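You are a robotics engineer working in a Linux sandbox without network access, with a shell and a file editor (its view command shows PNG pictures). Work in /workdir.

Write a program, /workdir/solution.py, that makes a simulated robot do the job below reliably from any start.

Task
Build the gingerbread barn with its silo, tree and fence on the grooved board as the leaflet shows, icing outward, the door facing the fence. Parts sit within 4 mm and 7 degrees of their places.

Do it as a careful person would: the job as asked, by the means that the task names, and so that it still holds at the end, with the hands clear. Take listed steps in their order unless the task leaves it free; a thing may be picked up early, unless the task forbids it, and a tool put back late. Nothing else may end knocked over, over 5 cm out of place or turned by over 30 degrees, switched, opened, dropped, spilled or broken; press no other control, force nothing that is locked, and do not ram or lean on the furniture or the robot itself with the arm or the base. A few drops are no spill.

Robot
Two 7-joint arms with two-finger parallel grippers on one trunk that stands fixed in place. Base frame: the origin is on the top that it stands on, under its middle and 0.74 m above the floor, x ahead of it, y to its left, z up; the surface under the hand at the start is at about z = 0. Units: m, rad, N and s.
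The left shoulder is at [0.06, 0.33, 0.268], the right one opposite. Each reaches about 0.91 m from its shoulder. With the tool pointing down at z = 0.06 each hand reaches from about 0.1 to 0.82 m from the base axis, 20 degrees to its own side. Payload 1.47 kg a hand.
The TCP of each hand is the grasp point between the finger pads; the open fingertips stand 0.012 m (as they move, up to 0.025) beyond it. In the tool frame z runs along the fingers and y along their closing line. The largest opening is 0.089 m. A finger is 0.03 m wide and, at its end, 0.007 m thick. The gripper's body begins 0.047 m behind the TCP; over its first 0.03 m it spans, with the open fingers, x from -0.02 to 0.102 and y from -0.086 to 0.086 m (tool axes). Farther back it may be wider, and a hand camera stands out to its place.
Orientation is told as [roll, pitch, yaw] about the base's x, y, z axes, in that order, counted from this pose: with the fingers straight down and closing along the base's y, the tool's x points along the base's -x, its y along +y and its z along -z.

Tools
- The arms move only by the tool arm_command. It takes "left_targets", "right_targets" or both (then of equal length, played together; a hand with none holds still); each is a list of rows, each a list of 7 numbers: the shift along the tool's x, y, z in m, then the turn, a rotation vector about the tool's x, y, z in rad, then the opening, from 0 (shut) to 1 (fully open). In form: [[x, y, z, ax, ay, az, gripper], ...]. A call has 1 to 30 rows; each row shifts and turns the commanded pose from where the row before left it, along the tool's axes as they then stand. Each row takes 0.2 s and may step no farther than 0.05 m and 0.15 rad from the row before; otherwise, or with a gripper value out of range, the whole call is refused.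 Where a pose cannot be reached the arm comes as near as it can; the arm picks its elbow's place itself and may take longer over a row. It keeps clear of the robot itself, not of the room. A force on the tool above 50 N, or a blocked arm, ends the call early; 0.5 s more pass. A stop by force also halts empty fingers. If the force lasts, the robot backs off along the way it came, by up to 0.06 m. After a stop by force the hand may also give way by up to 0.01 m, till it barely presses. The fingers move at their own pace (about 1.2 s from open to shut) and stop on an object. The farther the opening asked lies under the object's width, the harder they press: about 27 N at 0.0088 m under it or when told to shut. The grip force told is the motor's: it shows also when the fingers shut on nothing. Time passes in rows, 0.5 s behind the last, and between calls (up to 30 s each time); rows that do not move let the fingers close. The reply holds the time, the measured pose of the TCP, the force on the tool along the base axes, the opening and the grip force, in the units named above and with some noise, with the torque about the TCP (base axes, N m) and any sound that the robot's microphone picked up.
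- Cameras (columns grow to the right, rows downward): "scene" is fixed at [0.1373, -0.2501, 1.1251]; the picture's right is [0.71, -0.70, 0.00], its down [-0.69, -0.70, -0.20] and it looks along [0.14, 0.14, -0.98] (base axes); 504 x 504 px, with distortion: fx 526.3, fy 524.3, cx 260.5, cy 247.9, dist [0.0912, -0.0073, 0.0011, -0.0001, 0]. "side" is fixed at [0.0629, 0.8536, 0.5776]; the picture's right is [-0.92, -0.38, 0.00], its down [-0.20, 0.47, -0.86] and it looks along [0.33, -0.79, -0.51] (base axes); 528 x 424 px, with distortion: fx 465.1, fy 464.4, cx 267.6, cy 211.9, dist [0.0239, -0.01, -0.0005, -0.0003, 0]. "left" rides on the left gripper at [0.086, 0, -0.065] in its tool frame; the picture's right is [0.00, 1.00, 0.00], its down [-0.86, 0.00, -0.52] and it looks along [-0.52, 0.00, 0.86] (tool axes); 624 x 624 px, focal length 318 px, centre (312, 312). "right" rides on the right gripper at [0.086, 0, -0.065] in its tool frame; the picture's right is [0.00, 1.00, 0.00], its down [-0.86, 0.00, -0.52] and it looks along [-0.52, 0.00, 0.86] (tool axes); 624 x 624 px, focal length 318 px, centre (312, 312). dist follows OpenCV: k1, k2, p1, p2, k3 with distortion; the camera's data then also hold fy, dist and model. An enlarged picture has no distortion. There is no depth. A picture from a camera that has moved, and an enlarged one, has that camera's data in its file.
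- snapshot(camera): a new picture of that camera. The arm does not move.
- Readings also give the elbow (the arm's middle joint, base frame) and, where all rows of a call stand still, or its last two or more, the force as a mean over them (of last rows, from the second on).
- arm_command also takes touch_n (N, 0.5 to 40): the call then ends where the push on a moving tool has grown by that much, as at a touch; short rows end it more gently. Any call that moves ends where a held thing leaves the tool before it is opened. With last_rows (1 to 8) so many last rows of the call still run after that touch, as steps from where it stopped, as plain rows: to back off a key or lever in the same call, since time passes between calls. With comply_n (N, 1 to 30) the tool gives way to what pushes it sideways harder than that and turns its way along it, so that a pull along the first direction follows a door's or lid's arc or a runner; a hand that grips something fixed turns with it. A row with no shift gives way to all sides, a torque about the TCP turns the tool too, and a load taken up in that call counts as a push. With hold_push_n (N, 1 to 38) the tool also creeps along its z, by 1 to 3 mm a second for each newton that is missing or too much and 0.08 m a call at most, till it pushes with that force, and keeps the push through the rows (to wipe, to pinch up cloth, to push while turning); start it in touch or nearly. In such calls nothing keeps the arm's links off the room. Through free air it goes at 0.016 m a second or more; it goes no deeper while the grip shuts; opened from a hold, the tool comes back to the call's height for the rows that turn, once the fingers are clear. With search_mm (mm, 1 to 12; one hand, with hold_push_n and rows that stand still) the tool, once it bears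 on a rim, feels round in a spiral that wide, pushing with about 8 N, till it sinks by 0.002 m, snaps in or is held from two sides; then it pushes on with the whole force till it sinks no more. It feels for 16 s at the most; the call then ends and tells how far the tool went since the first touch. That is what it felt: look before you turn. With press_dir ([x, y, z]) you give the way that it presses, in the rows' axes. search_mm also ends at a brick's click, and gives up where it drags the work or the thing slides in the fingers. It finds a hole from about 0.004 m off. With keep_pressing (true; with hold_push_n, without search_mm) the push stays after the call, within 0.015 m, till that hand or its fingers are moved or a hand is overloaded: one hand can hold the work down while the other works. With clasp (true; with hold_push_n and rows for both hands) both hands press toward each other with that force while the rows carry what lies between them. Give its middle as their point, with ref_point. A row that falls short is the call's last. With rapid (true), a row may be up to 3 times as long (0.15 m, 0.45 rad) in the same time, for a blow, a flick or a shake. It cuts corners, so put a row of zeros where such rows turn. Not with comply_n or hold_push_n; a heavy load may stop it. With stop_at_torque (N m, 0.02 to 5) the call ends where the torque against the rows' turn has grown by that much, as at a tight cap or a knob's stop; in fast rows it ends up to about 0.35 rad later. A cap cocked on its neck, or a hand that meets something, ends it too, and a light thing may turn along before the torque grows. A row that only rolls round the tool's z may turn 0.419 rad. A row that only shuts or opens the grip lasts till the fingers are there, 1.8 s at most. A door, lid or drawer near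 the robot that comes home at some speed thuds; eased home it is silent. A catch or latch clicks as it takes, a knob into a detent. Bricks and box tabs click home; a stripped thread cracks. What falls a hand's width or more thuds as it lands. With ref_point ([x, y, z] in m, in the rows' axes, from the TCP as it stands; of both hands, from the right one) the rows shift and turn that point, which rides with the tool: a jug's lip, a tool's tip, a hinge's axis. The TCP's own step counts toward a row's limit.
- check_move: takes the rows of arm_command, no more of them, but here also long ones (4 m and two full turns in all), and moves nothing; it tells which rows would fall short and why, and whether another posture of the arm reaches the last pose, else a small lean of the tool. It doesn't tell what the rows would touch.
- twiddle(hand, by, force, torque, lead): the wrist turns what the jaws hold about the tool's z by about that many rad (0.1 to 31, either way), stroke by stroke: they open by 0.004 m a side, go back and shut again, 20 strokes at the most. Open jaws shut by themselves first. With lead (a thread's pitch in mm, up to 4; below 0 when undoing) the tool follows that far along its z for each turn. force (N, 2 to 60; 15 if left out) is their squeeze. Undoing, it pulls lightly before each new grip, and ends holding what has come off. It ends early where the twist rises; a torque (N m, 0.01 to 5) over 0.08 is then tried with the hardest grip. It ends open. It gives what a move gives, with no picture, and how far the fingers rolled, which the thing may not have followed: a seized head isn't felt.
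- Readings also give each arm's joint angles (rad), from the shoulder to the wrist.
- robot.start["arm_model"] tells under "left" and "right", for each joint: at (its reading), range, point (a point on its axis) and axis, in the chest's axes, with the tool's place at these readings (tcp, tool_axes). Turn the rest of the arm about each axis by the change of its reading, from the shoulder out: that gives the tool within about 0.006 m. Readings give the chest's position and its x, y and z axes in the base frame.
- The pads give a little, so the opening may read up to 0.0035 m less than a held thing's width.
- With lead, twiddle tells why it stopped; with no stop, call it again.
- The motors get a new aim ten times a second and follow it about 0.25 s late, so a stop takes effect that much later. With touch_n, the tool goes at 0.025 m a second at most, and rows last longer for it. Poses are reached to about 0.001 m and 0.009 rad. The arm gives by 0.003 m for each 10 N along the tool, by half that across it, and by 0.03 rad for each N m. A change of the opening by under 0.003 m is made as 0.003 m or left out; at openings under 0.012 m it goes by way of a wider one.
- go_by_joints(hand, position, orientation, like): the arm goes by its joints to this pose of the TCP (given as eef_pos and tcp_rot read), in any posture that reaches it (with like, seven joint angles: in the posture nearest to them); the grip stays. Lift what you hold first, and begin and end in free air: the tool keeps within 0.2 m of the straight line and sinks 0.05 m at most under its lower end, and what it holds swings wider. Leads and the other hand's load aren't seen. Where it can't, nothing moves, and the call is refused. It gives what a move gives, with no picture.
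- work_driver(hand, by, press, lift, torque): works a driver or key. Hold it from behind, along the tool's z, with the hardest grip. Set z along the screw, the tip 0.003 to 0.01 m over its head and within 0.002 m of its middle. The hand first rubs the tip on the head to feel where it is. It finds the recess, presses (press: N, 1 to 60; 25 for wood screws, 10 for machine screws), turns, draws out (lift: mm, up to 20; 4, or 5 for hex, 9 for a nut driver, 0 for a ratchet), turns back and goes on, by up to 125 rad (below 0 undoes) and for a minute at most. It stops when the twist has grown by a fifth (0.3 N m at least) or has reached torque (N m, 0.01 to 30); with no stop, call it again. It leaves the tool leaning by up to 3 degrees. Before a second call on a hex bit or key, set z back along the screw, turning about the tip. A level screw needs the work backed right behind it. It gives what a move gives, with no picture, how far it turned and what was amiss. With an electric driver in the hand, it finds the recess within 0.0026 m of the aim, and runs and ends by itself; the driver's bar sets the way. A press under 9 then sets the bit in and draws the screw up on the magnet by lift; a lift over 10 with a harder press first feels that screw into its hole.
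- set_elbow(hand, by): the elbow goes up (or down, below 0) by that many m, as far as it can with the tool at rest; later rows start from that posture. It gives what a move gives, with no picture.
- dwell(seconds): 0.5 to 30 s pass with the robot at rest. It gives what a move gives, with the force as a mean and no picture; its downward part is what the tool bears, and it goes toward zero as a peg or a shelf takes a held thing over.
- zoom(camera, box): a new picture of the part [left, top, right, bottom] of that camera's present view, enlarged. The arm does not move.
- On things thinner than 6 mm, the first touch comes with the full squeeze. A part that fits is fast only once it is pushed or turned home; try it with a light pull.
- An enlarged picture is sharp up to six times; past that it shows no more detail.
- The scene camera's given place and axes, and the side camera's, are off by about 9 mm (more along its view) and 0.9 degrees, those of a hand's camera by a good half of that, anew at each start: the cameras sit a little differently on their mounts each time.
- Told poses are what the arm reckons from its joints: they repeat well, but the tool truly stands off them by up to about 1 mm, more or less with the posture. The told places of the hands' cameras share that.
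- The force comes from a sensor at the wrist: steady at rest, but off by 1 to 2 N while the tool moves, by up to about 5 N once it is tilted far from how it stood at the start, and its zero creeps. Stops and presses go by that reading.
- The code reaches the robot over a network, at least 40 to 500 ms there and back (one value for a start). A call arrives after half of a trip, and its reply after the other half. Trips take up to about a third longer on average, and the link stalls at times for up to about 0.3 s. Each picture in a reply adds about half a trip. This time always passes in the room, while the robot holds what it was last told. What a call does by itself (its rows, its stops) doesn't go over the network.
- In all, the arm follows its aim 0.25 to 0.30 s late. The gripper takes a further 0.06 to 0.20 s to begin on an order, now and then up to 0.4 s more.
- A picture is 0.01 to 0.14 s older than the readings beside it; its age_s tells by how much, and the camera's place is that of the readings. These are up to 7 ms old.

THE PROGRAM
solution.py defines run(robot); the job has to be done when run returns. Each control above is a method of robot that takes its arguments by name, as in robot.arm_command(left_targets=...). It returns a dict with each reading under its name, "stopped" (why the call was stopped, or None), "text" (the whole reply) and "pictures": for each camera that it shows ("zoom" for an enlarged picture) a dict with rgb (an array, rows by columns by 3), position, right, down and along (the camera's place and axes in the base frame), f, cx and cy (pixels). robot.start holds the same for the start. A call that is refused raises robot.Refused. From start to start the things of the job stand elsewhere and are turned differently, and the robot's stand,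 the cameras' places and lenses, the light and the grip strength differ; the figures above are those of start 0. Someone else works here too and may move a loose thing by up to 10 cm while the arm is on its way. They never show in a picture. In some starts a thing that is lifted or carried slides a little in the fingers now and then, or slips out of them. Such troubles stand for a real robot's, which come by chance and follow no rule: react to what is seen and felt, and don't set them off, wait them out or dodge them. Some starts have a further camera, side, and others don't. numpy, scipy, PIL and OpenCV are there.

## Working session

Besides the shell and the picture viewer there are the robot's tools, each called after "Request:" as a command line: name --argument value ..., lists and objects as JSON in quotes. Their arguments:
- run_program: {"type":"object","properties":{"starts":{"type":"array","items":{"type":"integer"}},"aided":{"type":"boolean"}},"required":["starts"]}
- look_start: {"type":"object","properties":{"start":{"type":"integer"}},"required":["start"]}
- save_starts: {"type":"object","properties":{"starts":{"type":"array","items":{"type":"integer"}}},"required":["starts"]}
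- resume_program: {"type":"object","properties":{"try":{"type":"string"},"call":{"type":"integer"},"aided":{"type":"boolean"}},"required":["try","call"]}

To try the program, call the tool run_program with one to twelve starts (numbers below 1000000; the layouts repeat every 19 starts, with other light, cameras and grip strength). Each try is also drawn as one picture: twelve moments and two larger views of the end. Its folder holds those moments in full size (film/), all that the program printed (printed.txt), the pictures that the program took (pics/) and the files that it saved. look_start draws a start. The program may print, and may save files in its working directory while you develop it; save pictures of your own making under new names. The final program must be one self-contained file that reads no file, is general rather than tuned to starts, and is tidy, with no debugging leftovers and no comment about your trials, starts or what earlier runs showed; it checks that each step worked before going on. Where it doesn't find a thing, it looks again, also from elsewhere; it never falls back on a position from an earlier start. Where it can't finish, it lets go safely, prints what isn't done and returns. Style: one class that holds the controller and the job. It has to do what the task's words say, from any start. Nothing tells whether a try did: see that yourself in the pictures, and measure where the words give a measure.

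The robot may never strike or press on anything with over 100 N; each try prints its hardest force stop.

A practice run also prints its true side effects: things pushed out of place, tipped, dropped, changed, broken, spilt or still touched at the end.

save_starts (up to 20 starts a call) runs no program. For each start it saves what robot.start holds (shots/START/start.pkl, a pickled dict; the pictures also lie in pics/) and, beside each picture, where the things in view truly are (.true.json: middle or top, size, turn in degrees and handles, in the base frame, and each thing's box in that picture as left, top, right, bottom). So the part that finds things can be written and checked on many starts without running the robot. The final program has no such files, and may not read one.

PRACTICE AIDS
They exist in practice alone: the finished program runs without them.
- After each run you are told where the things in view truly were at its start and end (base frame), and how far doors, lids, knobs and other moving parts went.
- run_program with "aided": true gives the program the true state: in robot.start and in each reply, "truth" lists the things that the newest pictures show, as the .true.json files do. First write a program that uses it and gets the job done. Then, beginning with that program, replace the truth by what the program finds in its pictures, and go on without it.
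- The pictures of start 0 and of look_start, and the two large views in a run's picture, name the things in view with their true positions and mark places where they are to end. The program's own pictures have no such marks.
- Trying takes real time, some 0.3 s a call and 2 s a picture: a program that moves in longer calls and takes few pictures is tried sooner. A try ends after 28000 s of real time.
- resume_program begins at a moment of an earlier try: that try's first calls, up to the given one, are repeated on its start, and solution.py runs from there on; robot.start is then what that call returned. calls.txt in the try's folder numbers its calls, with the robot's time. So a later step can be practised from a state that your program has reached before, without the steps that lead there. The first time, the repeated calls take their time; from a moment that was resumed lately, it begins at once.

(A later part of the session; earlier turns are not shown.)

```bash
cd /workdir && sed -n 800,1150p dev/main.py
```

```text
                self.note("lies", part.name, apply(part.pose, shape.middle), part.pose[2, :3])
                return True
        return False

    def read_icing(self, views, part):
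        """Turns the part's pose the way round that its icing shows, and tells the two gables apart."""
        taken = [t.name for t in self.things if t is not part and t.kind == "gable"]
        names = [name for name in ICING if name.endswith(part.kind) and name not in taken]
        shape, seen = part.shape, {}
        for view in views:
            points = apply(part.pose, shape.dots + 7e-4 * shape.dot_normals)
            shown = (shape.dot_normals @ part.pose[:3, :3].T * unit(view.pose[:3, 3] - points)).sum(1) > 0.25
            for screen, place in self.screens(view):
                shown &= ~blocked(screen, apply(inv(place), points), apply(inv(place), view.pose[:3, 3]))
            for key, image in (("any", np.ones(view.warm.shape)), *((key, view.maps[key]) for key in ("icing", "green"))):
                seen[key] = seen.get(key, 0) + shown * self.pixel_values(view, image, points)
        centre = frame(shape.solids[0].mean(0) * UP)
        turns = np.pi * np.array([(0, 0, 0), (0, 0, 1), (0, 1, 0), (1, 0, 0)])[:2 if part.kind == "gable" else 4]
        choices = []
        for name, flip in product(names, [centre @ frame(turn=turn) @ inv(centre) for turn in turns]) if views else ():
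            colour, low, high = ICING[name]
            local = apply(flip, shape.dots) / MM
            inside = ((local > low) & (local < high)).all(1)
            merit = np.where(inside, seen[colour] - 0.06 * seen["any"], -seen["icing"] - seen["green"]).sum()
            choices.append((round(merit + 1e-3 * (part.pose @ flip)[2, 2], 6), name, part.pose @ flip, seen[colour][inside].sum()))
        _, part.name, part.pose, amount = max(choices, key=lambda c: c[0], default=(0, part.name, part.pose, 0))
        part.read = amount > 5
        self.note("icing", part.name, amount, [round(c[0]) for c in choices])

    def carve(self, views):
        """Maps how high things other than the kit may stand: space is free where wood or the kit shows through it."""
        clear = []
        for view in views:
            wood = (np.abs(view.warm - WOOD[0]) < 0.07) & (np.abs(view.yellow - WOOD[1]) < 0.16)
            kit = self.silhouettes(view, [(t.shape, t.pose) for t in self.things if t.pose is not None])
            mask = cv2.dilate(kit, np.ones((9, 9))) | wood
            clear.append(cv2.morphologyEx(cv2.morphologyEx(mask, cv2.MORPH_CLOSE, np.ones((3, 3))), cv2.MORPH_OPEN, np.ones((7, 7)))
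                         * (1 - self.silhouettes(view, [(view.fingers, view.tool)] if view.hand else [])))
        solid = np.min([norm(CELLS - post, axis=2) for post in (*self.shoulder.values(), (0, 0))], axis=0) > 0.12
        self.heights = np.zeros(MAP_SIZE)
        for level, height in enumerate(np.arange(0.01, 0.35, 0.015)):
            points = np.dstack([CELLS, np.full(MAP_SIZE, height)])
            solid &= sum(self.pixel_values(view, mask, points) for view, mask in zip(views, clear)) < 1 + (level < 8)
            if level == 0:
                solid = binary_opening(solid, np.ones((4, 4)))
            self.heights[solid] = height + 0.015
            solid = binary_dilation(solid) if level < 6 else solid
        self.heights = grey_closing(self.heights, (5, 5))

    # ------------------------------------------------------------------ the kit

    def shift(self, thing, pose):
        """Gives a thing a new pose; what stands on it goes along."""
        for other in self.things:
            if other.base is thing and other.pose is not None:
                other.pose = pose @ inv(thing.pose) @ other.pose
        thing.pose = pose

    def corners(self, thing):
        return apply(thing.pose, thing.shape.corners)

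    def refine(self, views, thing, reach=0.006):
        """Fits a thing near where it is thought to be; keeps the pose if the outline agrees."""
        start, lean, give = thing.pose, 0.002, 1e-4
        standing = start[2, 2] > 0.995 and abs(start[2, 3]) < 0.003
        if standing:
            start = spot(*start[:2, 3] / MM, 0, heading(start))
        elif thing.kind in PLATES and abs(start[2, 1]) < 0.2:
            lean, give = 0.02, 0.1
        foot = np.append(start[:2, 3], apply(start, thing.shape.corners)[:, 2].min())
        pose, support = start, -1
        for aside in [np.zeros(3), *circle(0.5 * reach, 0, corners=6)]:
            if support < 0.65:
                found = self.fit(views, thing, frame(aside) @ start, [0.01, 0.01, 0.0003, lean, 0.002, 0.1, give],
                                 reach / 2 if aside.any() else reach, frame(foot + aside, heading(start) * UP))
                pose, support = found if found[1] > support + 0.05 else (pose, support)
        self.note("refine", thing.name, support, (pose[:3, 3] - thing.pose[:3, 3]), turn_of(pose @ inv(thing.pose)))
        found = support > (0.4 if thing.kind in ("board", "rack", "rest", "silo") else 0.55)
        if found:
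            self.shift(thing, spot(*pose[:3, 3] / MM, heading(pose)) if standing else pose)
        return found

    def grasps(self, part, tumbled):
        """Ways to hold a part: the tool in the part's frame, width, opening to come in with, and cost."""
        def ways(base, heights, width, squeeze, spare, yaws, leans, rough=False):
            found = []
            for (shallow, height), yaw, lean in product(enumerate(heights), yaws, (0, *leans, *np.negative(leans))):
                tips = base @ spot(z=height + 0.1 * abs(lean), yaw=yaw * DEG, pitch=lean * DEG) @ spot(-9.5 * np.sign(lean))
                x, y, z = apply(inv(tips), part.shape.skin).T / MM
                between = y[(np.abs(x) < 15.5) & (z > 0)] if width is None else np.array([-width, width]) / 2
                span = np.ptp(between)
                found.append(SimpleNamespace(width=span, squeeze=squeeze, opening=min(span + spare, 88.9), rough=rough,
                                             cost=abs(lean) / 20 * (not tumbled) + shallow + 2 * (span > 80) + 99 * (span > 86),
                                             pose=tips @ spot(0, between.min() + span / 2, fingertip(span)) @ TOOL_DOWN))
            return found

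        all_round = range(0, 360, 30)
        grasps = ways(np.eye(4), *{
            "gable": ((50, 62), 7, 3, 15, (0, 180), (20, 35, 50)),
            "wall": ((24, 32), 7, 3, 15, (0, 180), (20, 35)),
            "tree": ((32, 42), 7, 3, 15, (0, 180), (20, 35)),
            "fence": ((16,), 68, 4.6, 14, (90, 270), (12, 25)),
            "roof": ((8.7,), 20, 3.8, 16, all_round, (15, 28)),
            "stick": ((-4,), 12, 4, 14, (90, 270), (15,)),
            "silo": ((48,), 38, 4.2, 16, all_round, (15, 30, 45, 60)[:3 + tumbled]),
            "dome": ((7.8,), 40, 5, 16, all_round, (15, 28)),
        }[part.kind])
        for x in (-22, 22) if part.kind == "gable" else ():
            aside = ways(spot(x), (52,), 7, 3, 15, (0, 180), (50, 60))
            grasps += [grasp for grasp in aside if grasp.pose[0, 2] * x < -1]
        if not tumbled:
            return grasps
        for x, z, angle in EDGE_GRIPS.get(part.kind, ()):
            for mirror, face in product((0, np.pi), (-1, 1)):
                base = spot(yaw=mirror) @ spot(x, 3.5 * face, z, 0, -angle * DEG) @ frame(turn=(face * 90 * DEG, 0, 0))
                grasps += ways(base, (1.2,), None, 4.6, 14, (90, 270), (45, 58), True)
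        if part.kind in ("wall", "fence"):
            for pitch in (0, np.pi):
                grasps += ways(frame(part.shape.middle) @ spot(pitch=pitch), (-4,), 7, 3, 15, (0, 180), (45,), True)
        if part.kind == "roof":
            for y, pitch in product((-10, 10), (0, np.pi)):
                grasps += ways(spot(0, y, 3.35, 0, pitch), (-2.2, 1), 69.2, 4.6, 10, (90, 270), (45,), True)
        return grasps

    def seats(self, part):
        """Where the part may go, in the board's frame: pose, way out, and depth of the guided stretch."""
        def seat(pose, depth, turns=(0,), out=UP, lead=0 * UP):
            return [SimpleNamespace(base=self.board, pose=pose @ spot(yaw=turn * DEG), depth=depth * MM, out=out,
                                    lead=lead) for turn in turns]

        def built(kind):
            return [inv(self.board.pose) @ t.pose for t in self.things if t.kind == kind and t.seat and t is not part]

        x, y = BARN
        if part.kind == "gable":
            side = 1 if part.name == "window gable" else -1
            return seat(spot(x, y + side * (GABLE_OFFSET + 0.1), FLOOR, (1 + side) * 90 * DEG), 62 if built("wall") else 12)
        if part.kind == "fence":
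            return seat(spot(*FENCE_PLACE, FLOOR), 12, (0, 180))
        if part.kind == "tree":
            return seat(spot(*TREE_PLACE, FLOOR), 12, (0, 180))
        if part.kind == "silo":
            return seat(spot(*SILO_PLACE, FLOOR), 12, range(0, 360, 30))
        if part.kind == "dome":
            top = apply(built("silo")[0], (0, 0, 0.086)) / MM
            return seat(spot(top[0], top[1], FLOOR + 86 - 6.8), 7, range(0, 360, 30))
        gables = built("gable")
        ridge = np.mean([apply(pose, (0, 0, 0.06)) for pose in gables], axis=0) / MM
        if part.kind == "stick":
            return seat(spot(ridge[0], y, FLOOR + PEAK + 6.2), 8, (0, 180))
        free = [s for s in (-1, 1) if all(s * (pose[0, 3] - x * MM) < 0 for pose in built(part.kind))]
        if part.kind == "wall":
            return [s for side in free for s in seat(spot(x + side * WALL_OFFSET, ridge[1], FLOOR, side * 90 * DEG), 62)]
        slopes = [spot(ridge[0], y, FLOOR + PEAK, (1 - side) * 90 * DEG, PITCH) @ spot(35.6) for side in free]
        return [s for pose in slopes for s in seat(pose, 7, (0, 180), pose[:3, 2], -0.002 * pose[:3, 0])]

    def stations(self, part, tumbled=False):
        """Where the part can stand for a while: free slots of the racks, the rest, or free spots of the table."""
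        def station(base, pose):
            return SimpleNamespace(base=base, pose=pose, depth=0.012 if base else 0.004, out=UP, lead=0 * UP)

        shape, on_end = part.shape, [frame(turn=(side * 90 * DEG, 0, 0)) for side in (-1, 1)]
        slotted, loose = ([np.eye(4)], []) if part.kind in HOLDERS else ([], [np.eye(4)])
        if tumbled:
            sideways = {"wall": (90, 180, 270), "fence": (90, 180, 270), "gable": (71.5, -71.5)}.get(part.kind, ())
            slotted += [resting(shape, spot(pitch=angle * DEG)) for angle in sideways]
            slotted += [spot(z=59.1) @ turn @ spot(z=-3.35) for turn in on_end if part.kind == "roof"]
            loose += [resting(shape, turn) for turn in on_end if part.kind in (*EDGE_GRIPS, "silo")]
            loose += [spot(z=6)] * (part.kind == "stick")
        slots = [spot(z=20)] if part.kind == "stick" else [spot(0, y, RACK_FLOOR) for y in RACK_SLOTS]
        holders = [t for t in self.things if t.kind == HOLDERS.get(part.kind, "rack") and t.pose is not None]
        stations = [station(holder, slot @ attitude) for holder, slot, attitude in product(holders, slots, slotted)]
        stations = [s for s in stations if self.room(shape, self.where(s), (part, s.base)) > 0.015]
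        stations += [station(None, place @ spot(yaw=yaw * DEG) @ attitude) for attitude in loose
                     for place in self.free_spots(part)[:4 if tumbled else 10] for yaw in (0, 90)]
        return [station(s.base, frame(s.pose[:3, 3]) @ spot(yaw=yaw) @ frame(-s.pose[:3, 3]) @ s.pose)
                for s in stations for yaw in (0, np.pi)]

    def free_spots(self, part):
        """Spots of the table with room for the part, the roomiest and handiest first."""
        disc = make_shape(turned([(part.shape.radius / MM, 0), (part.shape.radius / MM, 20)]), "white", spacing=8)
        spots = [spot(x, y) for x in range(130, 500, 50) for y in range(-600, 601, 50)]
        rooms = [min(self.room(disc, s, (part,)), 0.04 + self.headroom(apply(s, 1.5 * disc.skin)), 0.05,
                     min(norm(s[:2, 3] - base) for base in self.shoulder.values()) - 0.19) for s in spots]
        ranks = [room - 0.05 * norm(s[:2, 3] - (0.33, 0)) for s, room in zip(spots, rooms)]
        return [spots[i] for i in np.argsort(ranks)[::-1] if rooms[i] > 0.01]

    @staticmethod
    def where(seat):
        return seat.pose if seat.base is None else seat.base.pose @ seat.pose

    # ------------------------------------------------------------------ planning

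    def room(self, shape, pose, ignored):
        """The least room between a shape at this pose and the things about, but for the ignored ones."""
        skin = apply(pose, shape.skin)
        least = 1
        for thing in self.things:
            if thing.pose is not None and not any(thing is other for other in ignored):
                local = apply(inv(thing.pose), skin)
                near = norm(local - thing.shape.middle, axis=1) < thing.shape.radius + 0.03
                if near.any():
                    edges = apply(inv(pose) @ thing.pose, thing.shape.points[::3])
                    least = min(least, gap(thing.shape, local[near]).min(), gap(shape, edges).min())
        return least

    def squeeze_cost(self, tool, opening, part, least):
        """A cost for how near the hand comes to the table and to anything but the part."""
        hand = self.hand_model(opening)
        skin = apply(tool, hand.skin)
        room = min(skin[:, 2].min(), self.room(hand, tool, (part,)), max(self.headroom(skin), 0.0015))
        return 3 * ramp(room, 0.012, 0) + 12 * ramp(self.headroom(skin), 0.03, -0.09) + 100 * (room < least)

    def strain(self, hand, tool):
        """A rough cost for how awkward a pose is for an arm."""
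        wrist_place = apply(tool, (0, 0, -0.247))[:2]
        radius = norm(wrist_place - self.shoulder[hand])
        other = norm(wrist_place - self.shoulder[HANDS[1 - HANDS.index(hand)]])
        turn = abs(wrap(heading(tool) - self.azimuth(hand, tool)))
        x, y = wrist_place - self.shoulder[hand]
        if not 0.19 < radius < 0.76 or other < 0.12 or tool[2, 2] > -0.4 or -SIDES[hand] * np.arctan2(y, x) > 95 * DEG:
            return 100
        return (3 * ramp(radius, 0.26, 0.2) + 3 * ramp(radius, 0.55, 0.8) + 2 * ramp(other, 0.24, 0.14)
                + 1.5 * ramp(turn, 0.6, 0) + 6 * (1 + tool[2, 2]))

    def hover(self, goal, seat):
        axes = self.where(seat) @ inv(seat.pose)
        return frame(axes[:3, :3] @ seat.out * (seat.depth + 0.016)) @ goal

    def efforts(self, part, pose, grasps, taking):
        """For each hand and grasp, a cost for taking the part from this pose or for leaving it there."""
        efforts = np.array([[self.strain(hand, pose @ grasp.pose) for grasp in grasps] for hand in HANDS])
        for i in np.flatnonzero(efforts.min(0) < 50):
            tool, grasp = pose @ grasps[i].pose, grasps[i]
            if taking:
                failed = sum(np.allclose(grasp.pose, other) for other in part.tried)
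                efforts[:, i] += grasp.cost + 2 * failed + self.squeeze_cost(tool, grasp.opening, part, 0.0005)
            else:
                efforts[:, i] += self.squeeze_cost(tool, min(grasp.width + 8, 88.9), part, -0.004 * (part.kind == "stick"))
        return np.where(efforts < 50, efforts, np.inf)

    def options(self, part, grasps, seats, costs):
        """Every hand, grasp and seat of finite cost, the easiest first."""
        options = []
        for s, h, g in np.argwhere(np.isfinite(costs)):
            take, put = part.pose @ grasps[g].pose, self.where(seats[s]) @ grasps[g].pose
            wrists = [(heading(pose) - self.azimuth(HANDS[h], pose)) % (2 * np.pi) for pose in (take, put)]
            options.append(SimpleNamespace(cost=costs[s, h, g] + 0.15 * abs(wrists[1] - wrists[0]), hand=HANDS[h],
                                           grasp=grasps[g], seat=seats[s], take=take, put=put))
        return sorted(options, key=lambda option: option.cost)

    def choose(self, part, options):
        """The first of the options that its arm can follow all the way, or None."""
        for hand in dict.fromkeys(o.hand for o in options):
            self.make_room(hand)
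            tries = Counter()
            for option in [o for o in options if o.hand == hand]:
                key = id(option.grasp)
                if len(tries) == 24 or tries[key] >= 4:
                    continue
                tries[key] += 4
                if self.fly(hand, *self.post_over(hand, option.take)):
                    there, wrist = self.route(hand, self.tool(hand), option.take, self.wrist(hand))
                    cargo = apply(inv(option.grasp.pose), part.shape.corners)
                    onward, _ = self.route(hand, option.take, self.hover(option.put, option.seat), wrist, cargo)
                    if self.can_reach(hand, there + onward + [option.put]):
                        self.note("plan", part.name, hand, len(tries) - 1, option.cost, option.grasp.cost * 20)
                        return option
                    tries[key] -= 3 * self.can_reach(hand, there)
        return None

    def plan(self, part, stays):
        """A way to bring the part to its seat, or else to a station from which its seat is easier to get to."""
        tumbled = part.pose[2, 2] < 0.9
        grasps, seats = self.grasps(part, tumbled), self.seats(part)
        here = self.efforts(part, part.pose, grasps, True)
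        ends = np.array([self.efforts(part, self.where(seat), grasps, False) for seat in seats])
        ends[..., [grasp.rough for grasp in grasps]] = np.inf
        option = self.choose(part, self.options(part, grasps, seats, here + ends))
        stations = [] if option else [s for s in self.stations(part, tumbled)
                                      if all(norm(self.where(s) - pose) > 0.03 for pose in stays)]
        if stations:
            takes, puts = (np.array([self.efforts(part, self.where(s), grasps, taking) for s in stations])
                           for taking in (True, False))
            onward = ends.min(0)
            for _ in range(4):
                relays = puts + (takes + onward).min((1, 2), keepdims=True) + 3
                onward = np.minimum(onward, relays.min(0))
            option = self.choose(part, self.options(part, grasps, stations, here + relays))
        if option is None:
            raise Trouble(f"no hand can take the {part.name} to its place")
        return option

    # ------------------------------------------------------------------ handling

    def holding(self, hand):
        return self.readings[hand + "_grasp_force"] > 1.5

    def squeeze(self, hand, part, grasp):
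        """Shuts the fingers gently on the part; grips anew where they came down on it too hard."""
        for tried in range(3):
            if tried:
                self.set_opening(hand, grasp.opening)
            self.set_opening(hand, grasp.width - grasp.squeeze + 0.2 * tried)
            self.note("gripped", part.name, self.opening(hand), self.readings[hand + "_grasp_force"])
            if self.readings[hand + "_grasp_force"] < 16:
                break
        if grasp.rough and self.readings[hand + "_grasp_force"] < 4:
            self.set_opening(hand, max(grasp.width - grasp.squeeze - 3.5, 0))
        if abs(self.opening(hand) - grasp.width) > 3 + 3 * grasp.rough or not self.holding(hand):
            self.set_opening(hand, grasp.opening)
            raise Trouble(f"the fingers missed the {part.name}")

    def pick(self, hand, part, grasp):
        """Looks at the part from just above it, grips it and makes sure that it is held."""
        self.grip[hand] = grasp.opening * MM / FULL_OPENING
        back = fingertip(grasp.opening) + 45 - apply(inv(grasp.pose), part.shape.corners)[:, 2].min() / MM
        above, views, by_faces = part.pose @ grasp.pose @ spot(z=-back), [], grasp.width < 8
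        part.lost = True
        part.tried.append(grasp.pose)
        self.travel(hand, above)
        for side in (-1, 1) if by_faces else ():
            aside = frame(0.03 * UP) @ above @ spot(-50, 110 * side)
            way = [frame(0.03 * UP) @ above, aside]
            if not views and self.squeeze_cost(aside, grasp.opening, part, 0.02) < 1 and self.can_reach(hand, way):
                self.move(hand, way)
                views.append(self.look(hand, self.corners(part)))
                self.move(hand, [way[0], above])
        if not self.refine(views + [self.look(hand, self.corners(part))], part):
            raise Trouble(f"the {part.name} is not where it was")
        take = part.pose @ grasp.pose
        self.move(hand, [take @ spot(z=35 - back)])
        self.send(hand, self.rows(hand, [take], 0.005) + self.still(hand, 2), touch_n=6)
        if norm((inv(take) @ self.tool(hand))[:3, 3]) > 0.003:
            raise Trouble(f"the fingers do not get round the {part.name}")
        held = inv(self.tool(hand)) @ part.pose
        self.squeeze(hand, part, grasp)
        if by_faces:
            normal = inv(grasp.pose)[1, :3] @ held[:3, :3].T
            held = frame(turn=np.cross(normal, (0, 1, 0))) @ held
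            held[1, 3] = inv(grasp.pose)[1, 3]
        part.held, part.taken, part.down, part.slide, part.grasp = held, held, -self.tool(hand)[2, :3] * (1, 0, 1), 0, grasp
        part.base, part.seat, part.pose, part.refusals, self.load[hand] = None, None, None, 0, part
        part.tried.pop()
        self.move(hand, [frame(0.02 * UP) @ self.tool(hand)], 0.01)

    def look_at_load(self, hand, seat):
        """Measures how the part lies in the fingers and where its seat is; tells whether a plate sits askew."""
        part, target = self.load[hand], self.where(seat)
        if not self.holding(hand):
            raise Trouble(f"the {part.name} slipped out")
```

```bash
cd /workdir && sed -n 1150,1490p dev/main.py; cat dev/debug.py; cat dev/mk.sh dev/p.sh dev/ed.py
```

```text
            raise Trouble(f"the {part.name} slipped out")
        view = self.look(hand, np.vstack([apply(self.tool(hand), self.cargo(hand)), target[:3, 3]]), 0.01)
        by_faces = part.grasp.width < 8
        squash = 0 if by_faces or part.kind in ("stick", "dome") else min((self.opening(hand) + 0.3) / part.grasp.width - 1, 0)

        def merit(slide):
            pose = view.tool @ np.diag([1, 1 + squash, 1, 1]) @ frame(slide * MM * part.down) @ part.taken
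            _, across, offsets, trust = self.measure(view, part, pose, 0.0015)
            weights = 1 + 4 * by_faces * (np.abs(across @ view.tool[:3, 1]) < 0.3)
            return weights @ (2 * trust * ramp(np.abs(offsets), 0.002, 0.0005) - 1), weights.sum()

        merits = {slide: merit(slide) for slide in range(-6, 41)}
        best = max(merits, key=merits.get)
        self.note("slide", part.name, best, merits[best][0], merits[part.slide], squash)
        if abs(best - part.slide) > 2 and merits[best][0] > merits[part.slide][0] + 0.2 * merits[part.slide][1] + 5:
            part.slide = best
            self.note("SLID", part.name, best)
        guess, pivot = view.tool @ frame(part.slide * MM * part.down) @ part.taken, view.tool @ spot(z=12)
        if by_faces:
            spread, pivot = [1e-5, 2e-4, 1e-5, 0.003, 1e-5, 0.003, 0.1], view.tool @ spot(86, 0, -65)
        elif part.slide or part.grasp.rough:
            spread = [0.0015, 0.001, 0.0015, 0.03, 0.08, 0.03, 0.1]
        else:
            spread = [0.0004, 0.0007, 0.0004, 0.01, 0.01, 0.01, 0.1]
        pose, support = self.fit([view], part, guess, spread, 0.004 + 0.004 * (spread[0] > 0.001), pivot, squash)
        self.note("in hand", part.name, support, (pose[:3, 3] - guess[:3, 3]) @ view.tool[:3, :3],
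                  turn_of(pose @ inv(guess)) @ view.tool[:3, :3])
        part.pose = pose if support > 0.5 else guess
        part.held = inv(view.tool) @ part.pose
        if seat.base is not None:
            pose, support = self.fit([view], seat.base, seat.base.pose, [0.001, 0.001] + [1e-5] * 3 + [0.003, 1e-4],
                                     0.002, frame(target[:3, 3]))
            self.note("near seat", support, (pose @ seat.pose)[:3, 3] - target[:3, 3])
            if support > 0.4:
                self.shift(seat.base, pose)
        _, across, offsets, trust = self.measure(view, part, part.pose, 0.006)
        ends = (np.abs(across @ view.tool[:3, 1]) < 0.3) & (trust > 0.3)
        self.note("ends", offsets[ends]) if by_faces else None
        return by_faces and (np.abs(offsets[ends]) > 0.0018).sum() > 2

    def hop(self, part, seat, heights):
        """The sideways shift at which to try a seat next, after stops at these heights; None if all are tried."""
        line, axes = [0, 1, -1, 2, -2, 3, -3], self.where(seat)[:3, :2].T
        if seat.base is not None and seat.base.kind == "rack":
            return line[len(heights)] * MM * seat.base.pose[:3, 1] if len(heights) < 7 else None
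        if part.kind == "wall":
            on_rim, wedged, on_gable = np.bincount(np.digitize(heights, (0.014, 0.055)), minlength=3)
            hopeful = on_rim < 5 and not wedged and on_gable < min(1 + 2 * len(part.tried), 5)
            return np.array([1.1 * line[on_gable], 0.9 * line[on_rim]]) * MM @ axes if hopeful else None
        grid = sorted(((i + j / 2, j * 0.87) for i in range(-3, 4) for j in range(-3, 4)),
                      key=lambda p: np.hypot(p[0], 1.2 * p[1]))
        spacing = 0.7 if part.kind == "silo" else 1.1
        return np.multiply(grid[len(heights)], spacing * MM) @ axes if len(heights) < 19 else None

    def place(self, hand, seat):
        """Lines the held part up over its seat and lowers it; tells whether it came to bear on the bottom."""
        part = self.load[hand]

        def over():
            return self.hover(self.where(seat) @ inv(part.held), seat)

        def level_goal(height, aside=0):
            """The tool as it is turned now, with the part's foot that high over the seat."""
            pose = self.tool(hand)
            foot = self.where(seat)[:3, 3] + aside + lead * (height > 0.0025)
            pose[:3, 3] += foot + height * out - (pose @ part.held)[:3, 3]
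            return pose

        axes = (self.where(seat) @ inv(seat.pose))[:3, :3]
        out, lead = axes @ seat.out, axes @ seat.lead
        self.travel(hand, frame(0.025 * out) @ over())
        if seat.base is not None:
            views = [self.look(hand, self.corners(seat.base))]
            if not self.refine(views, seat.base, 0.004) and self.in_sight(views, seat.base) and not part.grasp.rough:
                self.note("doubt", seat.base.name)
                if self.fit(views, seat.base, seat.base.pose, [1e-3] * 7, 0.002)[1] < 0.25:
                    raise Trouble(f"the {seat.base.name} is not where it was")
        self.look_at_load(hand, seat)
        self.move(hand, [frame(0.015 * out) @ over(), over()], 0.004, touch_n=5)
        heights = []
        while (aside := self.hop(part, seat, heights)) is not None:
            if self.look_at_load(hand, seat) and len(heights) > 2 and seat.base is self.board:
                break
            if norm(turn_of(over() @ inv(self.tool(hand))) * (0.3, 0.3, 1)) > 0.004:
                self.move(hand, [frame(0.006 * out) @ over() @ frame(turn=(0.03, 0, 0)), frame(0.006 * out) @ over(),
                                 over()])
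                self.look_at_load(hand, seat)
            stops = [(seat.depth + 0.007, 0.003), (seat.depth + 0.002, 0.002), (seat.depth - 0.003, 0.0006)]
            stops += [(0.016, 0.003)] * (seat.depth > 0.03) + [(-0.009, 0.001)]
            rows, last = [], self.tool(hand)
            for height, step in stops:
                rows += self.rows(hand, [level_goal(height, aside)], step, start=last)
                last = level_goal(height, aside)
            stopped = self.send(hand, rows, touch_n=2)
            height = (self.tool(hand)[:3, 3] - level_goal(0)[:3, 3]) @ out
            self.note("lowered", part.name, len(heights), bool(stopped), height * 1000, aside,
                      (self.tool(hand)[:3, 3] - level_goal(0)[:3, 3]) @ self.where(seat)[:3, :3])
            if stopped and (seat.base is None or height < min(0.005, seat.depth / 2 + 5e-4)):
                part.pose, part.base, part.lost = self.where(seat), seat.base, False
                part.seat = seat if seat.base is self.board else None
                return True
            heights.append(height)
            self.move(hand, [frame(out * (seat.depth + 0.014 - height)) @ self.tool(hand)])
        return False

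    def release(self, hand, away=UP):
        self.set_opening(hand, self.load[hand].grasp.width + 8)
        self.load[hand] = None
        clear = frame(away * 0.03) @ self.tool(hand)
        self.move(hand, [clear, frame(0.04 * UP) @ clear], 0.015)

    def set_down(self, hand):
        """Empties a hand after a setback: at a station if it can, else on a free spot of the table."""
        part = self.load[hand]
        part.pose = None
        if not self.holding(hand):
            self.load[hand] = None
            return
        stations = self.stations(part, part.grasp.rough)
        costs = [self.efforts(part, self.where(s), [part.grasp], False)[HANDS.index(hand), 0]
                 + norm(turn_of(self.where(s) @ inv(self.tool(hand) @ part.held))) for s in stations]
        for cost, station in sorted(zip(costs, stations), key=lambda pair: pair[0])[:6]:
            if cost < 50 and part.refusals < 2 and self.way_to(hand, self.hover(self.where(station) @ inv(part.held), station)):
                part.refusals += 1
                if self.place(hand, station):
                    return self.release(hand)
        for place in self.free_spots(part):
            goal = frame(turn=heading(self.tool(hand)) * UP) @ TOOL_DOWN
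            goal[:3, 3] = place[:3, 3] + (0.03 - apply(goal, self.cargo(hand))[:, 2].min()) * UP
            way = self.way_to(hand, goal)
            if way:
                self.move(hand, way)
                self.send(hand, self.rows(hand, [frame(-0.04 * UP) @ goal], 0.002), touch_n=2)
                return self.release(hand)
        raise Trouble(f"the {part.name} cannot be set down")

    def sits(self, part, seat):
        """Whether the part is well within what is allowed of this seat."""
        error = inv(self.where(seat)) @ part.pose
        axis = {"silo": 2, "dome": 2, "stick": 1}.get(part.kind)
        angle = norm(turn_of(error)) if axis is None else np.arccos(np.clip(error[axis, axis], -1, 1))
        return norm(apply(error, part.shape.middle) - part.shape.middle) < 0.0035 and angle < 6 * DEG

    def inspect(self, views, part):
        """Measures a part in its seat; one that is not there is to be put in again."""
        if not self.in_sight(views, part):
            return
        plate = part.kind in (*PLATES, "fence")
        pose, support = part.pose, 0
        for lean in (0, -0.07, 0.07, -0.14, 0.14) if plate else (0,):
            if support < 0.6:
                found = self.fit(views, part, part.pose @ frame(turn=(lean, 0, 0)),
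                                 [0.001, 0.001, 0.0005, 0.02, 0.005, 0.02, 0.1 if plate else 1e-4], 0.004)
                pose, support = found if found[1] > support + 0.1 * (lean != 0) else (pose, support)
        error = inv(self.where(part.seat)) @ pose
        self.note("inspect", part.name, support, error[:3, 3], turn_of(error))
        part.pose = pose if support > 0.5 else part.pose
        if support < 0.3:
            part.seat, part.pose, part.base, part.lost = None, None, None, True
        elif not self.sits(part, part.seat):
            part.seat = None

    def audit(self):
        """Inspects what is built from all round, but for the parts that others cover."""
        views = self.close_ups(np.vstack([self.corners(t) for t in self.things if t.seat or t is self.board]),
                               heading(self.board.pose) + np.array([-100, 20, 140]) * DEG, 0.33)
        if not views:
            raise Trouble("the board cannot be looked at")
        self.refine(views, self.board, 0.003)
        for part in [t for name in ORDER[::-1] for t in self.things if t.name == name and t.seat]:
            if not any(other.seat for other in self.things if other.kind == COVERS.get(part.kind)):
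                self.inspect(views, part)

    def install(self, part):
        """Brings a part to its seat, by way of stations where it must."""
        stays = []
        for _ in range(9):
            if part.kind in ("gable", "wall", "fence") and not part.read and abs(part.pose[2, 1]) < 0.5:
                self.read_icing(self.close_ups(self.corners(part), heading(part.pose) + np.array([90, -90]) * DEG), part)
                if not part.read:
                    part.lost = True
                    raise Trouble(f"the icing of the {part.name} does not show")
            stays.append(part.pose)
            option = self.plan(part, stays)
            self.pick(option.hand, part, option.grasp)
            if not self.place(option.hand, option.seat):
                part.tried.append(option.grasp.pose)
                self.set_down(option.hand)
                if part.lost:
                    raise Trouble(f"the {part.name} does not go in")
                stays.clear()
                continue
            self.release(option.hand, unit(self.hover(np.eye(4), option.seat)[:3, 3]))
            if part.seat:
                views = [self.look(option.hand, np.vstack([self.corners(part), apply(part.pose, [(0, 0, -0.02)])]), 0.02)]
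                self.refine(views, self.board, 0.002)
                self.inspect(views, part)
                if part.seat or part.lost:
                    return
                stays.clear()
        raise Trouble(f"the {part.name} does not get to its place")

    def overview(self, swing):
        """Pictures of the whole table: from both hands, high up and all round, and from the fixed camera."""
        views = []
        for hand in HANDS:
            self.climb(hand)
            self.set_opening(hand, 18)
        for hand in HANDS:
            self.make_room(hand)
            for azimuth, radius, wrist in LOOKOUTS:
                if self.fly(hand, SIDES[hand] * (azimuth + swing) * DEG, radius, 0.47,
                            SIDES[hand] * (wrist - 2 * swing) % 360 * DEG):
                    views.append(self.look(hand))
        height, width = self.robot.start["pictures"]["scene"]["rgb"].shape[:2]
        picture = self.robot.zoom(camera="scene", box=[0, 0, width, height])["pictures"]["zoom"]
        pose = frame(picture["position"])
        pose[:3, :3] = np.c_[picture["right"], picture["down"], picture["along"]]
        return views + [self.make_view("scene", picture, pose)]

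    def still_there(self, views, thing):
        maps = [self.evidence(view, thing) for view in views]
        chosen = self.clearest(views, maps, thing.shape, thing.pose, 2)
        support = self.fit(chosen, thing, thing.pose, [0.002, 0.002, 3e-4, 0.002, 0.002, 0.02, 1e-4], 0.004)[1]
        self.note("still there", thing.name, support)
        return support > (0.2 if thing.kind == "roof" else 0.35)

    def follow(self, views, holder):
        """Finds the board or a holder anew if it was moved; what stands on it goes along."""
        old = holder.pose
        if old is not None and not self.still_there(views, holder):
            holder.pose = None
            new = holder.pose if self.find(views, holder) else old
            holder.pose = old
            self.shift(holder, new @ spot(yaw=np.pi * (holder is not self.board and new[:3, 0] @ old[:3, 0] < 0)))

    def seek(self, views, thing):
        """Looks for a thing whose place is not known; a part that has come to lie in a seat is left there."""
        upright = not thing.lost or thing.kind in HOLDERS
        thing.read, thing.name = False, thing.kind
        if upright and self.find(views, thing) or thing.kind in ORDER and self.track_down(views, thing):
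            thing.lost = False
            if thing is self.next_part():
                thing.seat = next((seat for seat in self.seats(thing) if self.sits(thing, seat)), None)
                thing.base = self.board if thing.seat else thing.base

    def survey(self):
        """Looks over the table, again from elsewhere if need be, till it is known where every thing of the kit is."""
        holders = [t for t in self.things if t.kind in HOLDERS.values()]
        parts = self.things[1 + len(holders):]
        for swing in (0, 14, -8):
            views = self.overview(swing)
            self.follow(views, self.board)
            if self.board.pose is None and not self.find(views, self.board):
                continue
            for hand in sorted(set(HANDS) - self.calibrated):
                self.carve(views)
                self.calibrate(hand)
            for view in views[:-1]:
                view.pose = view.tool @ self.mount[view.hand]
            seen = self.fit(views[-1:], self.board, self.board.pose, [0.02, 0.02] + [1e-4] * 3 + [0.03, 1e-4], 0.025)[0]
            views[-1].pose = self.board.pose @ inv(seen) @ views[-1].pose
            for holder in holders:
                self.follow(views, holder)
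                if holder.pose is None:
                    self.find(views, holder)
            if any(part.seat for part in parts):
                self.audit()
            for part in parts:
                if part.pose is not None and not part.seat and (part.lost or not self.still_there(views, part)):
                    part.pose, part.lost = None, True
            near = []
            if any(part.pose is None and HOLDERS.get(part.kind) == "rack" for part in parts):
                for rack in [t for t in holders if t.kind == "rack" and t.pose is not None]:
                    near += self.close_ups(apply(rack.pose, np.vstack(block(-50, 50, -65, 65, 0, 95)) * MM),
                                           heading(rack.pose) + np.array([90, -90]) * DEG)
            for part in [part for part in parts if part.pose is None]:
                self.seek(views + near, part)
            for part in parts:
                if part.pose is not None and part.base and not part.read and part.kind in ("gable", "wall", "fence"):
                    self.read_icing(near, part)
            self.carve(views)
            if all(thing.pose is not None for thing in self.things):
                return
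        raise Trouble("the " + ", ".join(t.name for t in self.things if t.pose is None) + " cannot be found")

    # ------------------------------------------------------------------ the job

    def pending(self):
        """The parts that are not in their places yet, in the leaflet's order."""
        return [t for name in ORDER for t in self.things if t.name == name and not t.seat]

    def next_part(self):
        return next(iter(self.pending()), None)

    def empty_hands(self):
        for hand in HANDS:
            if self.load[hand] is not None:
                self.set_down(hand)

    def assemble(self):
        """Puts the parts in one by one; looks the work over before the roof goes on and at the end."""
        for _ in range(len(KIT)):
            part = self.next_part()
            if part is not None:
                self.install(part)
            following = self.next_part()
            if following is None or following.kind == "roof" and part.kind in ("gable", "wall"):
                self.audit()
            for part in self.pending():
                if part.lost:
                    raise Trouble(f"the {part.name} did not stay in its place")
            if not self.pending():
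                return
        raise Trouble("parts keep leaving their places")

    def build(self):
        for _ in range(SETBACKS):
            try:
                self.empty_hands()
                self.survey()
                self.assemble()
                break
            except Trouble as trouble:
                print(f"Setback: {trouble}.")
                self.note("TROUBLE", trouble)
        self.empty_hands()
        for hand in HANDS:
            self.park(hand)
        missing = [part.name for part in self.pending()]
        print("Not done: " + ", ".join(missing) + "." if missing else "The barn is built.")


def run(robot):
    BarnBuilder(robot).build()


import pickle, time, traceback, sys
np.set_printoptions(precision=2, suppress=True, linewidth=200)
KINDS = {"grooved cake board": "board", "door gable": "gable", "window gable": "gable", "gingerbread wall": "wall", "gingerbread roof": "roof",
         "peppermint stick": "stick", "gingerbread silo": "silo", "candy dome": "dome", "gingerbread tree": "tree", "gingerbread fence": "fence", "biscuit rest": "rack", "candy rest": "rest"}
LOG = []
QUIET = False


def log(*words):
    LOG.append(" ".join(map(str, words)))
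    if len(LOG) % 10 == 0: flush()


def flush():
    open("log.txt", "w").write("\n".join(LOG) + "\n")


class Spy:
    def __init__(self, robot):
        self.r = robot; self.start = robot.start; self.Refused = robot.Refused; self.n = 0; self.seen = []; self.last = None
    def __getattr__(self, name):
        def call(**kw):
            self.n += 1
            r = getattr(self.r, name)(**kw)
            if r.get("pictures"): self.last = list(r["pictures"].values())[0]; self.seen = r.get("truth") or []
            extra = [l for l in r["text"].split("\n") if not l.startswith(("left_", "right_", "chest", "t:")) and "allow a turn" not in l and "every row" not in l and "times; it has" not in l and l.strip() and "as much as was asked" not in l]
            if extra and name not in ("snapshot", "zoom"): log(f"   [{self.n} {name}]", " | ".join(extra)[:230])
            return r
        return call


class Debug(BarnBuilder):
    def note(self, *words):
        def f(w):
            if isinstance(w, (float, np.floating)): return f"{w:.4g}"
            if isinstance(w, np.ndarray): return str(w * 1000)
            if isinstance(w, tuple): return str(np.array(w) * 1000)
            return str(w)
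        log(f"[{self.robot.n} t={self.readings['t']}]", *map(f, words))
    def send(self, hand, rows, **o):
        before = self.readings[hand + "_grasp_force"], self.opening(hand)
        r = super().send(hand, rows, **o)
        now = self.readings[hand + "_grasp_force"], self.opening(hand)
        if self.load[hand] is not None and rows[-1][6] == getattr(self, "_g", None) and (abs(now[0] - before[0]) > 2.5 or abs(now[1] - before[1]) > 0.9): log(f"[{self.robot.n}] GRIP CHANGED", before, now)
        self._g = rows[-1][6]
        q = self.readings[hand + '_joint angles']
        if abs(q[2]) > 0.6 and len(rows) > 8: log(f'[{self.robot.n}] swivel', hand, np.array(q), np.array(self.readings[hand + '_elbow']))
        return r
    def dump(self, v):
        hand = v.hand
        state = [(t.name, t.kind, t.pose, t.held, bool(t.seat)) for t in self.things]
        pickle.dump(dict(pic={k: x for k, x in self.robot.last.items() if k != "rgb"}, pose=v.pose, tool=getattr(v, "tool", None), hand=hand, opening=hand and self.opening(hand), things=state, truth=self.robot.seen,
                         load=[i for i, t in enumerate(self.things) if hand and t is self.load[hand]], n=self.robot.n, mount=self.mount), open(f"view{self.robot.n:04d}.pkl", "wb"))
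    def install(self, part):
        save_state(self, part.name)
        super().install(part)
    def survey(self):
        if self.calibrated: save_state(self, "survey")
        super().survey()
    def make_view(self, *a):
        v = super().make_view(*a)
        self.dump(v)
        return v
    def look(self, hand, *a, **k):
        v = super().look(hand, *a, **k)
        self.dump(v)
        p = self.load[hand]
        if p is not None and self.robot.seen:
            mine = apply(v.tool @ p.held, p.shape.middle)
            c = [t for t in self.robot.seen if KINDS.get(t["name"]) == p.kind]
            if c:
                t = min(c, key=lambda t: norm(t["centre"] - mine))
                log("      truth-in-hand", (t["centre"] - mine) @ v.tool[:3, :3] * 1000, "yaw", round(wrap(t["yaw"] * DEG - heading(v.tool @ p.held)) / DEG, 1), "tilt", t["tilt"], "open", round(self.opening(hand), 1))
        return v


def from_truth(self, truth):
    def pose_of(t):
        kind = KINDS[t["name"]]
        z = 20 if kind == "stick" else t["foot_top_z"][0] / MM
        return spot(t["centre"][0] / MM, t["centre"][1] / MM, z, (t["yaw"] + (90 if kind == "rest" else 0)) * DEG)
    def add(name, kind, pose):
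        if not any(u.kind == kind and u.pose is not None and norm(u.pose[:2, 3] - pose[:2, 3]) < 0.03 for u in self.things):
            t = [u for u in self.things if u.kind == kind and u.pose is None][0]; t.name, t.pose = name, pose
    for t in truth:
        kind = KINDS.get(t["name"])
        if kind:
            add(t["name"] if kind == "gable" else kind, kind, pose_of(t))
            continue
        a, b, c = t["size"]; yaw = t["yaw"] * DEG
        u, v = np.moveaxis((CELLS - t["centre"][:2]) @ [[np.cos(yaw), -np.sin(yaw)], [np.sin(yaw), np.cos(yaw)]], -1, 0)
        h = (abs(u) < a / 2 + 0.005) * (v < b / 2) * np.clip((v + b / 2) / (0.65 * b), 0, 1) * c if "leaflet" in t["name"] else (np.hypot(u, v) < a / 2 + 0.005) * c
        self.heights = np.maximum(self.heights, h)
    for t in list(self.things):
        for kind, base, z in (("stick", "rest", 20), ("wall", "rack", 6)):
            if t.kind == kind: add(base, base, t.pose @ spot(z=-z))
    for t in self.things:
        if t.kind in HOLDERS: t.base = min([u for u in self.things if u.kind == HOLDERS[t.kind]], key=lambda u: norm(u.pose[:3, 3] - t.pose[:3, 3]))


class SurveyOnly(Debug):
    def build(self):
        self.survey()
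        save_state(self, "end")


def save_state(self, name):
    state = {k: v for k, v in self.__dict__.items() if k not in ("robot", "hand_shapes")}
    state["start"] = {k: v for k, v in self.robot.start.items()}
    pickle.dump(state, open(f"state{self.robot.n:04d}_{name.replace(' ', '_')}.pkl", "wb"))


def run(robot, cls=None):
    spy = Spy(robot)
    b = None
    try:
        b = (cls or MODE)(spy)
        b.build()
    except Exception as e:
        log(traceback.format_exc())
        print("EXC", repr(e)[:100])
    log("cpu", time.process_time())
    flush()
    print("seated", sum(bool(t.seat) for t in b.things), "hops", sum("lowered" in l for l in LOG), "slides", sorted({(l.split()[3], l.split()[-1]) for l in LOG if "SLID" in l}))



class Resumed(Debug):
    """Goes on from a state that an earlier run saved."""
    def __init__(self, robot):
        state = pickle.load(open(RESUME, "rb"))
        now = robot.start; robot.start = state.pop("start")
        super().__init__(robot)
        state.pop('shapes'); self.__dict__.update(state); self.readings.update(now)
        for t in self.things: t.shape = self.shapes[t.kind]; t.refusals = 0
        self.skip = "survey" not in RESUME
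    def survey(self):
        if not self.skip: super().survey()
        self.skip = False
#!/bin/bash
# mk.sh MODE [extra file]
cd /workdir; cat dev/main.py dev/debug.py $2 > solution.py; echo "MODE = $1" >> solution.py; python3 -m py_compile solution.py
#!/bin/bash
# p.sh RUN [grep pattern] [width]
sed 's/  */ /g' /workdir/runs/$1/log.txt | cut -c1-${3:-150} | grep -E "${2:-.}"
"""Small helpers for editing dev/main.py."""
P='/workdir/dev/main.py'
class S: s=open(P).read()
def sub(a,b,new):
    i=S.s.index(a); j=S.s.index(b,i+1); S.s=S.s[:i]+new+S.s[j:]
def rep(a,new):
    assert S.s.count(a)==1,(S.s.count(a),a); S.s=S.s.replace(a,new)
def save():
    compile(S.s,P,'exec'); open(P,'w').write(S.s); print(S.s.count('\n'),'lines')
```

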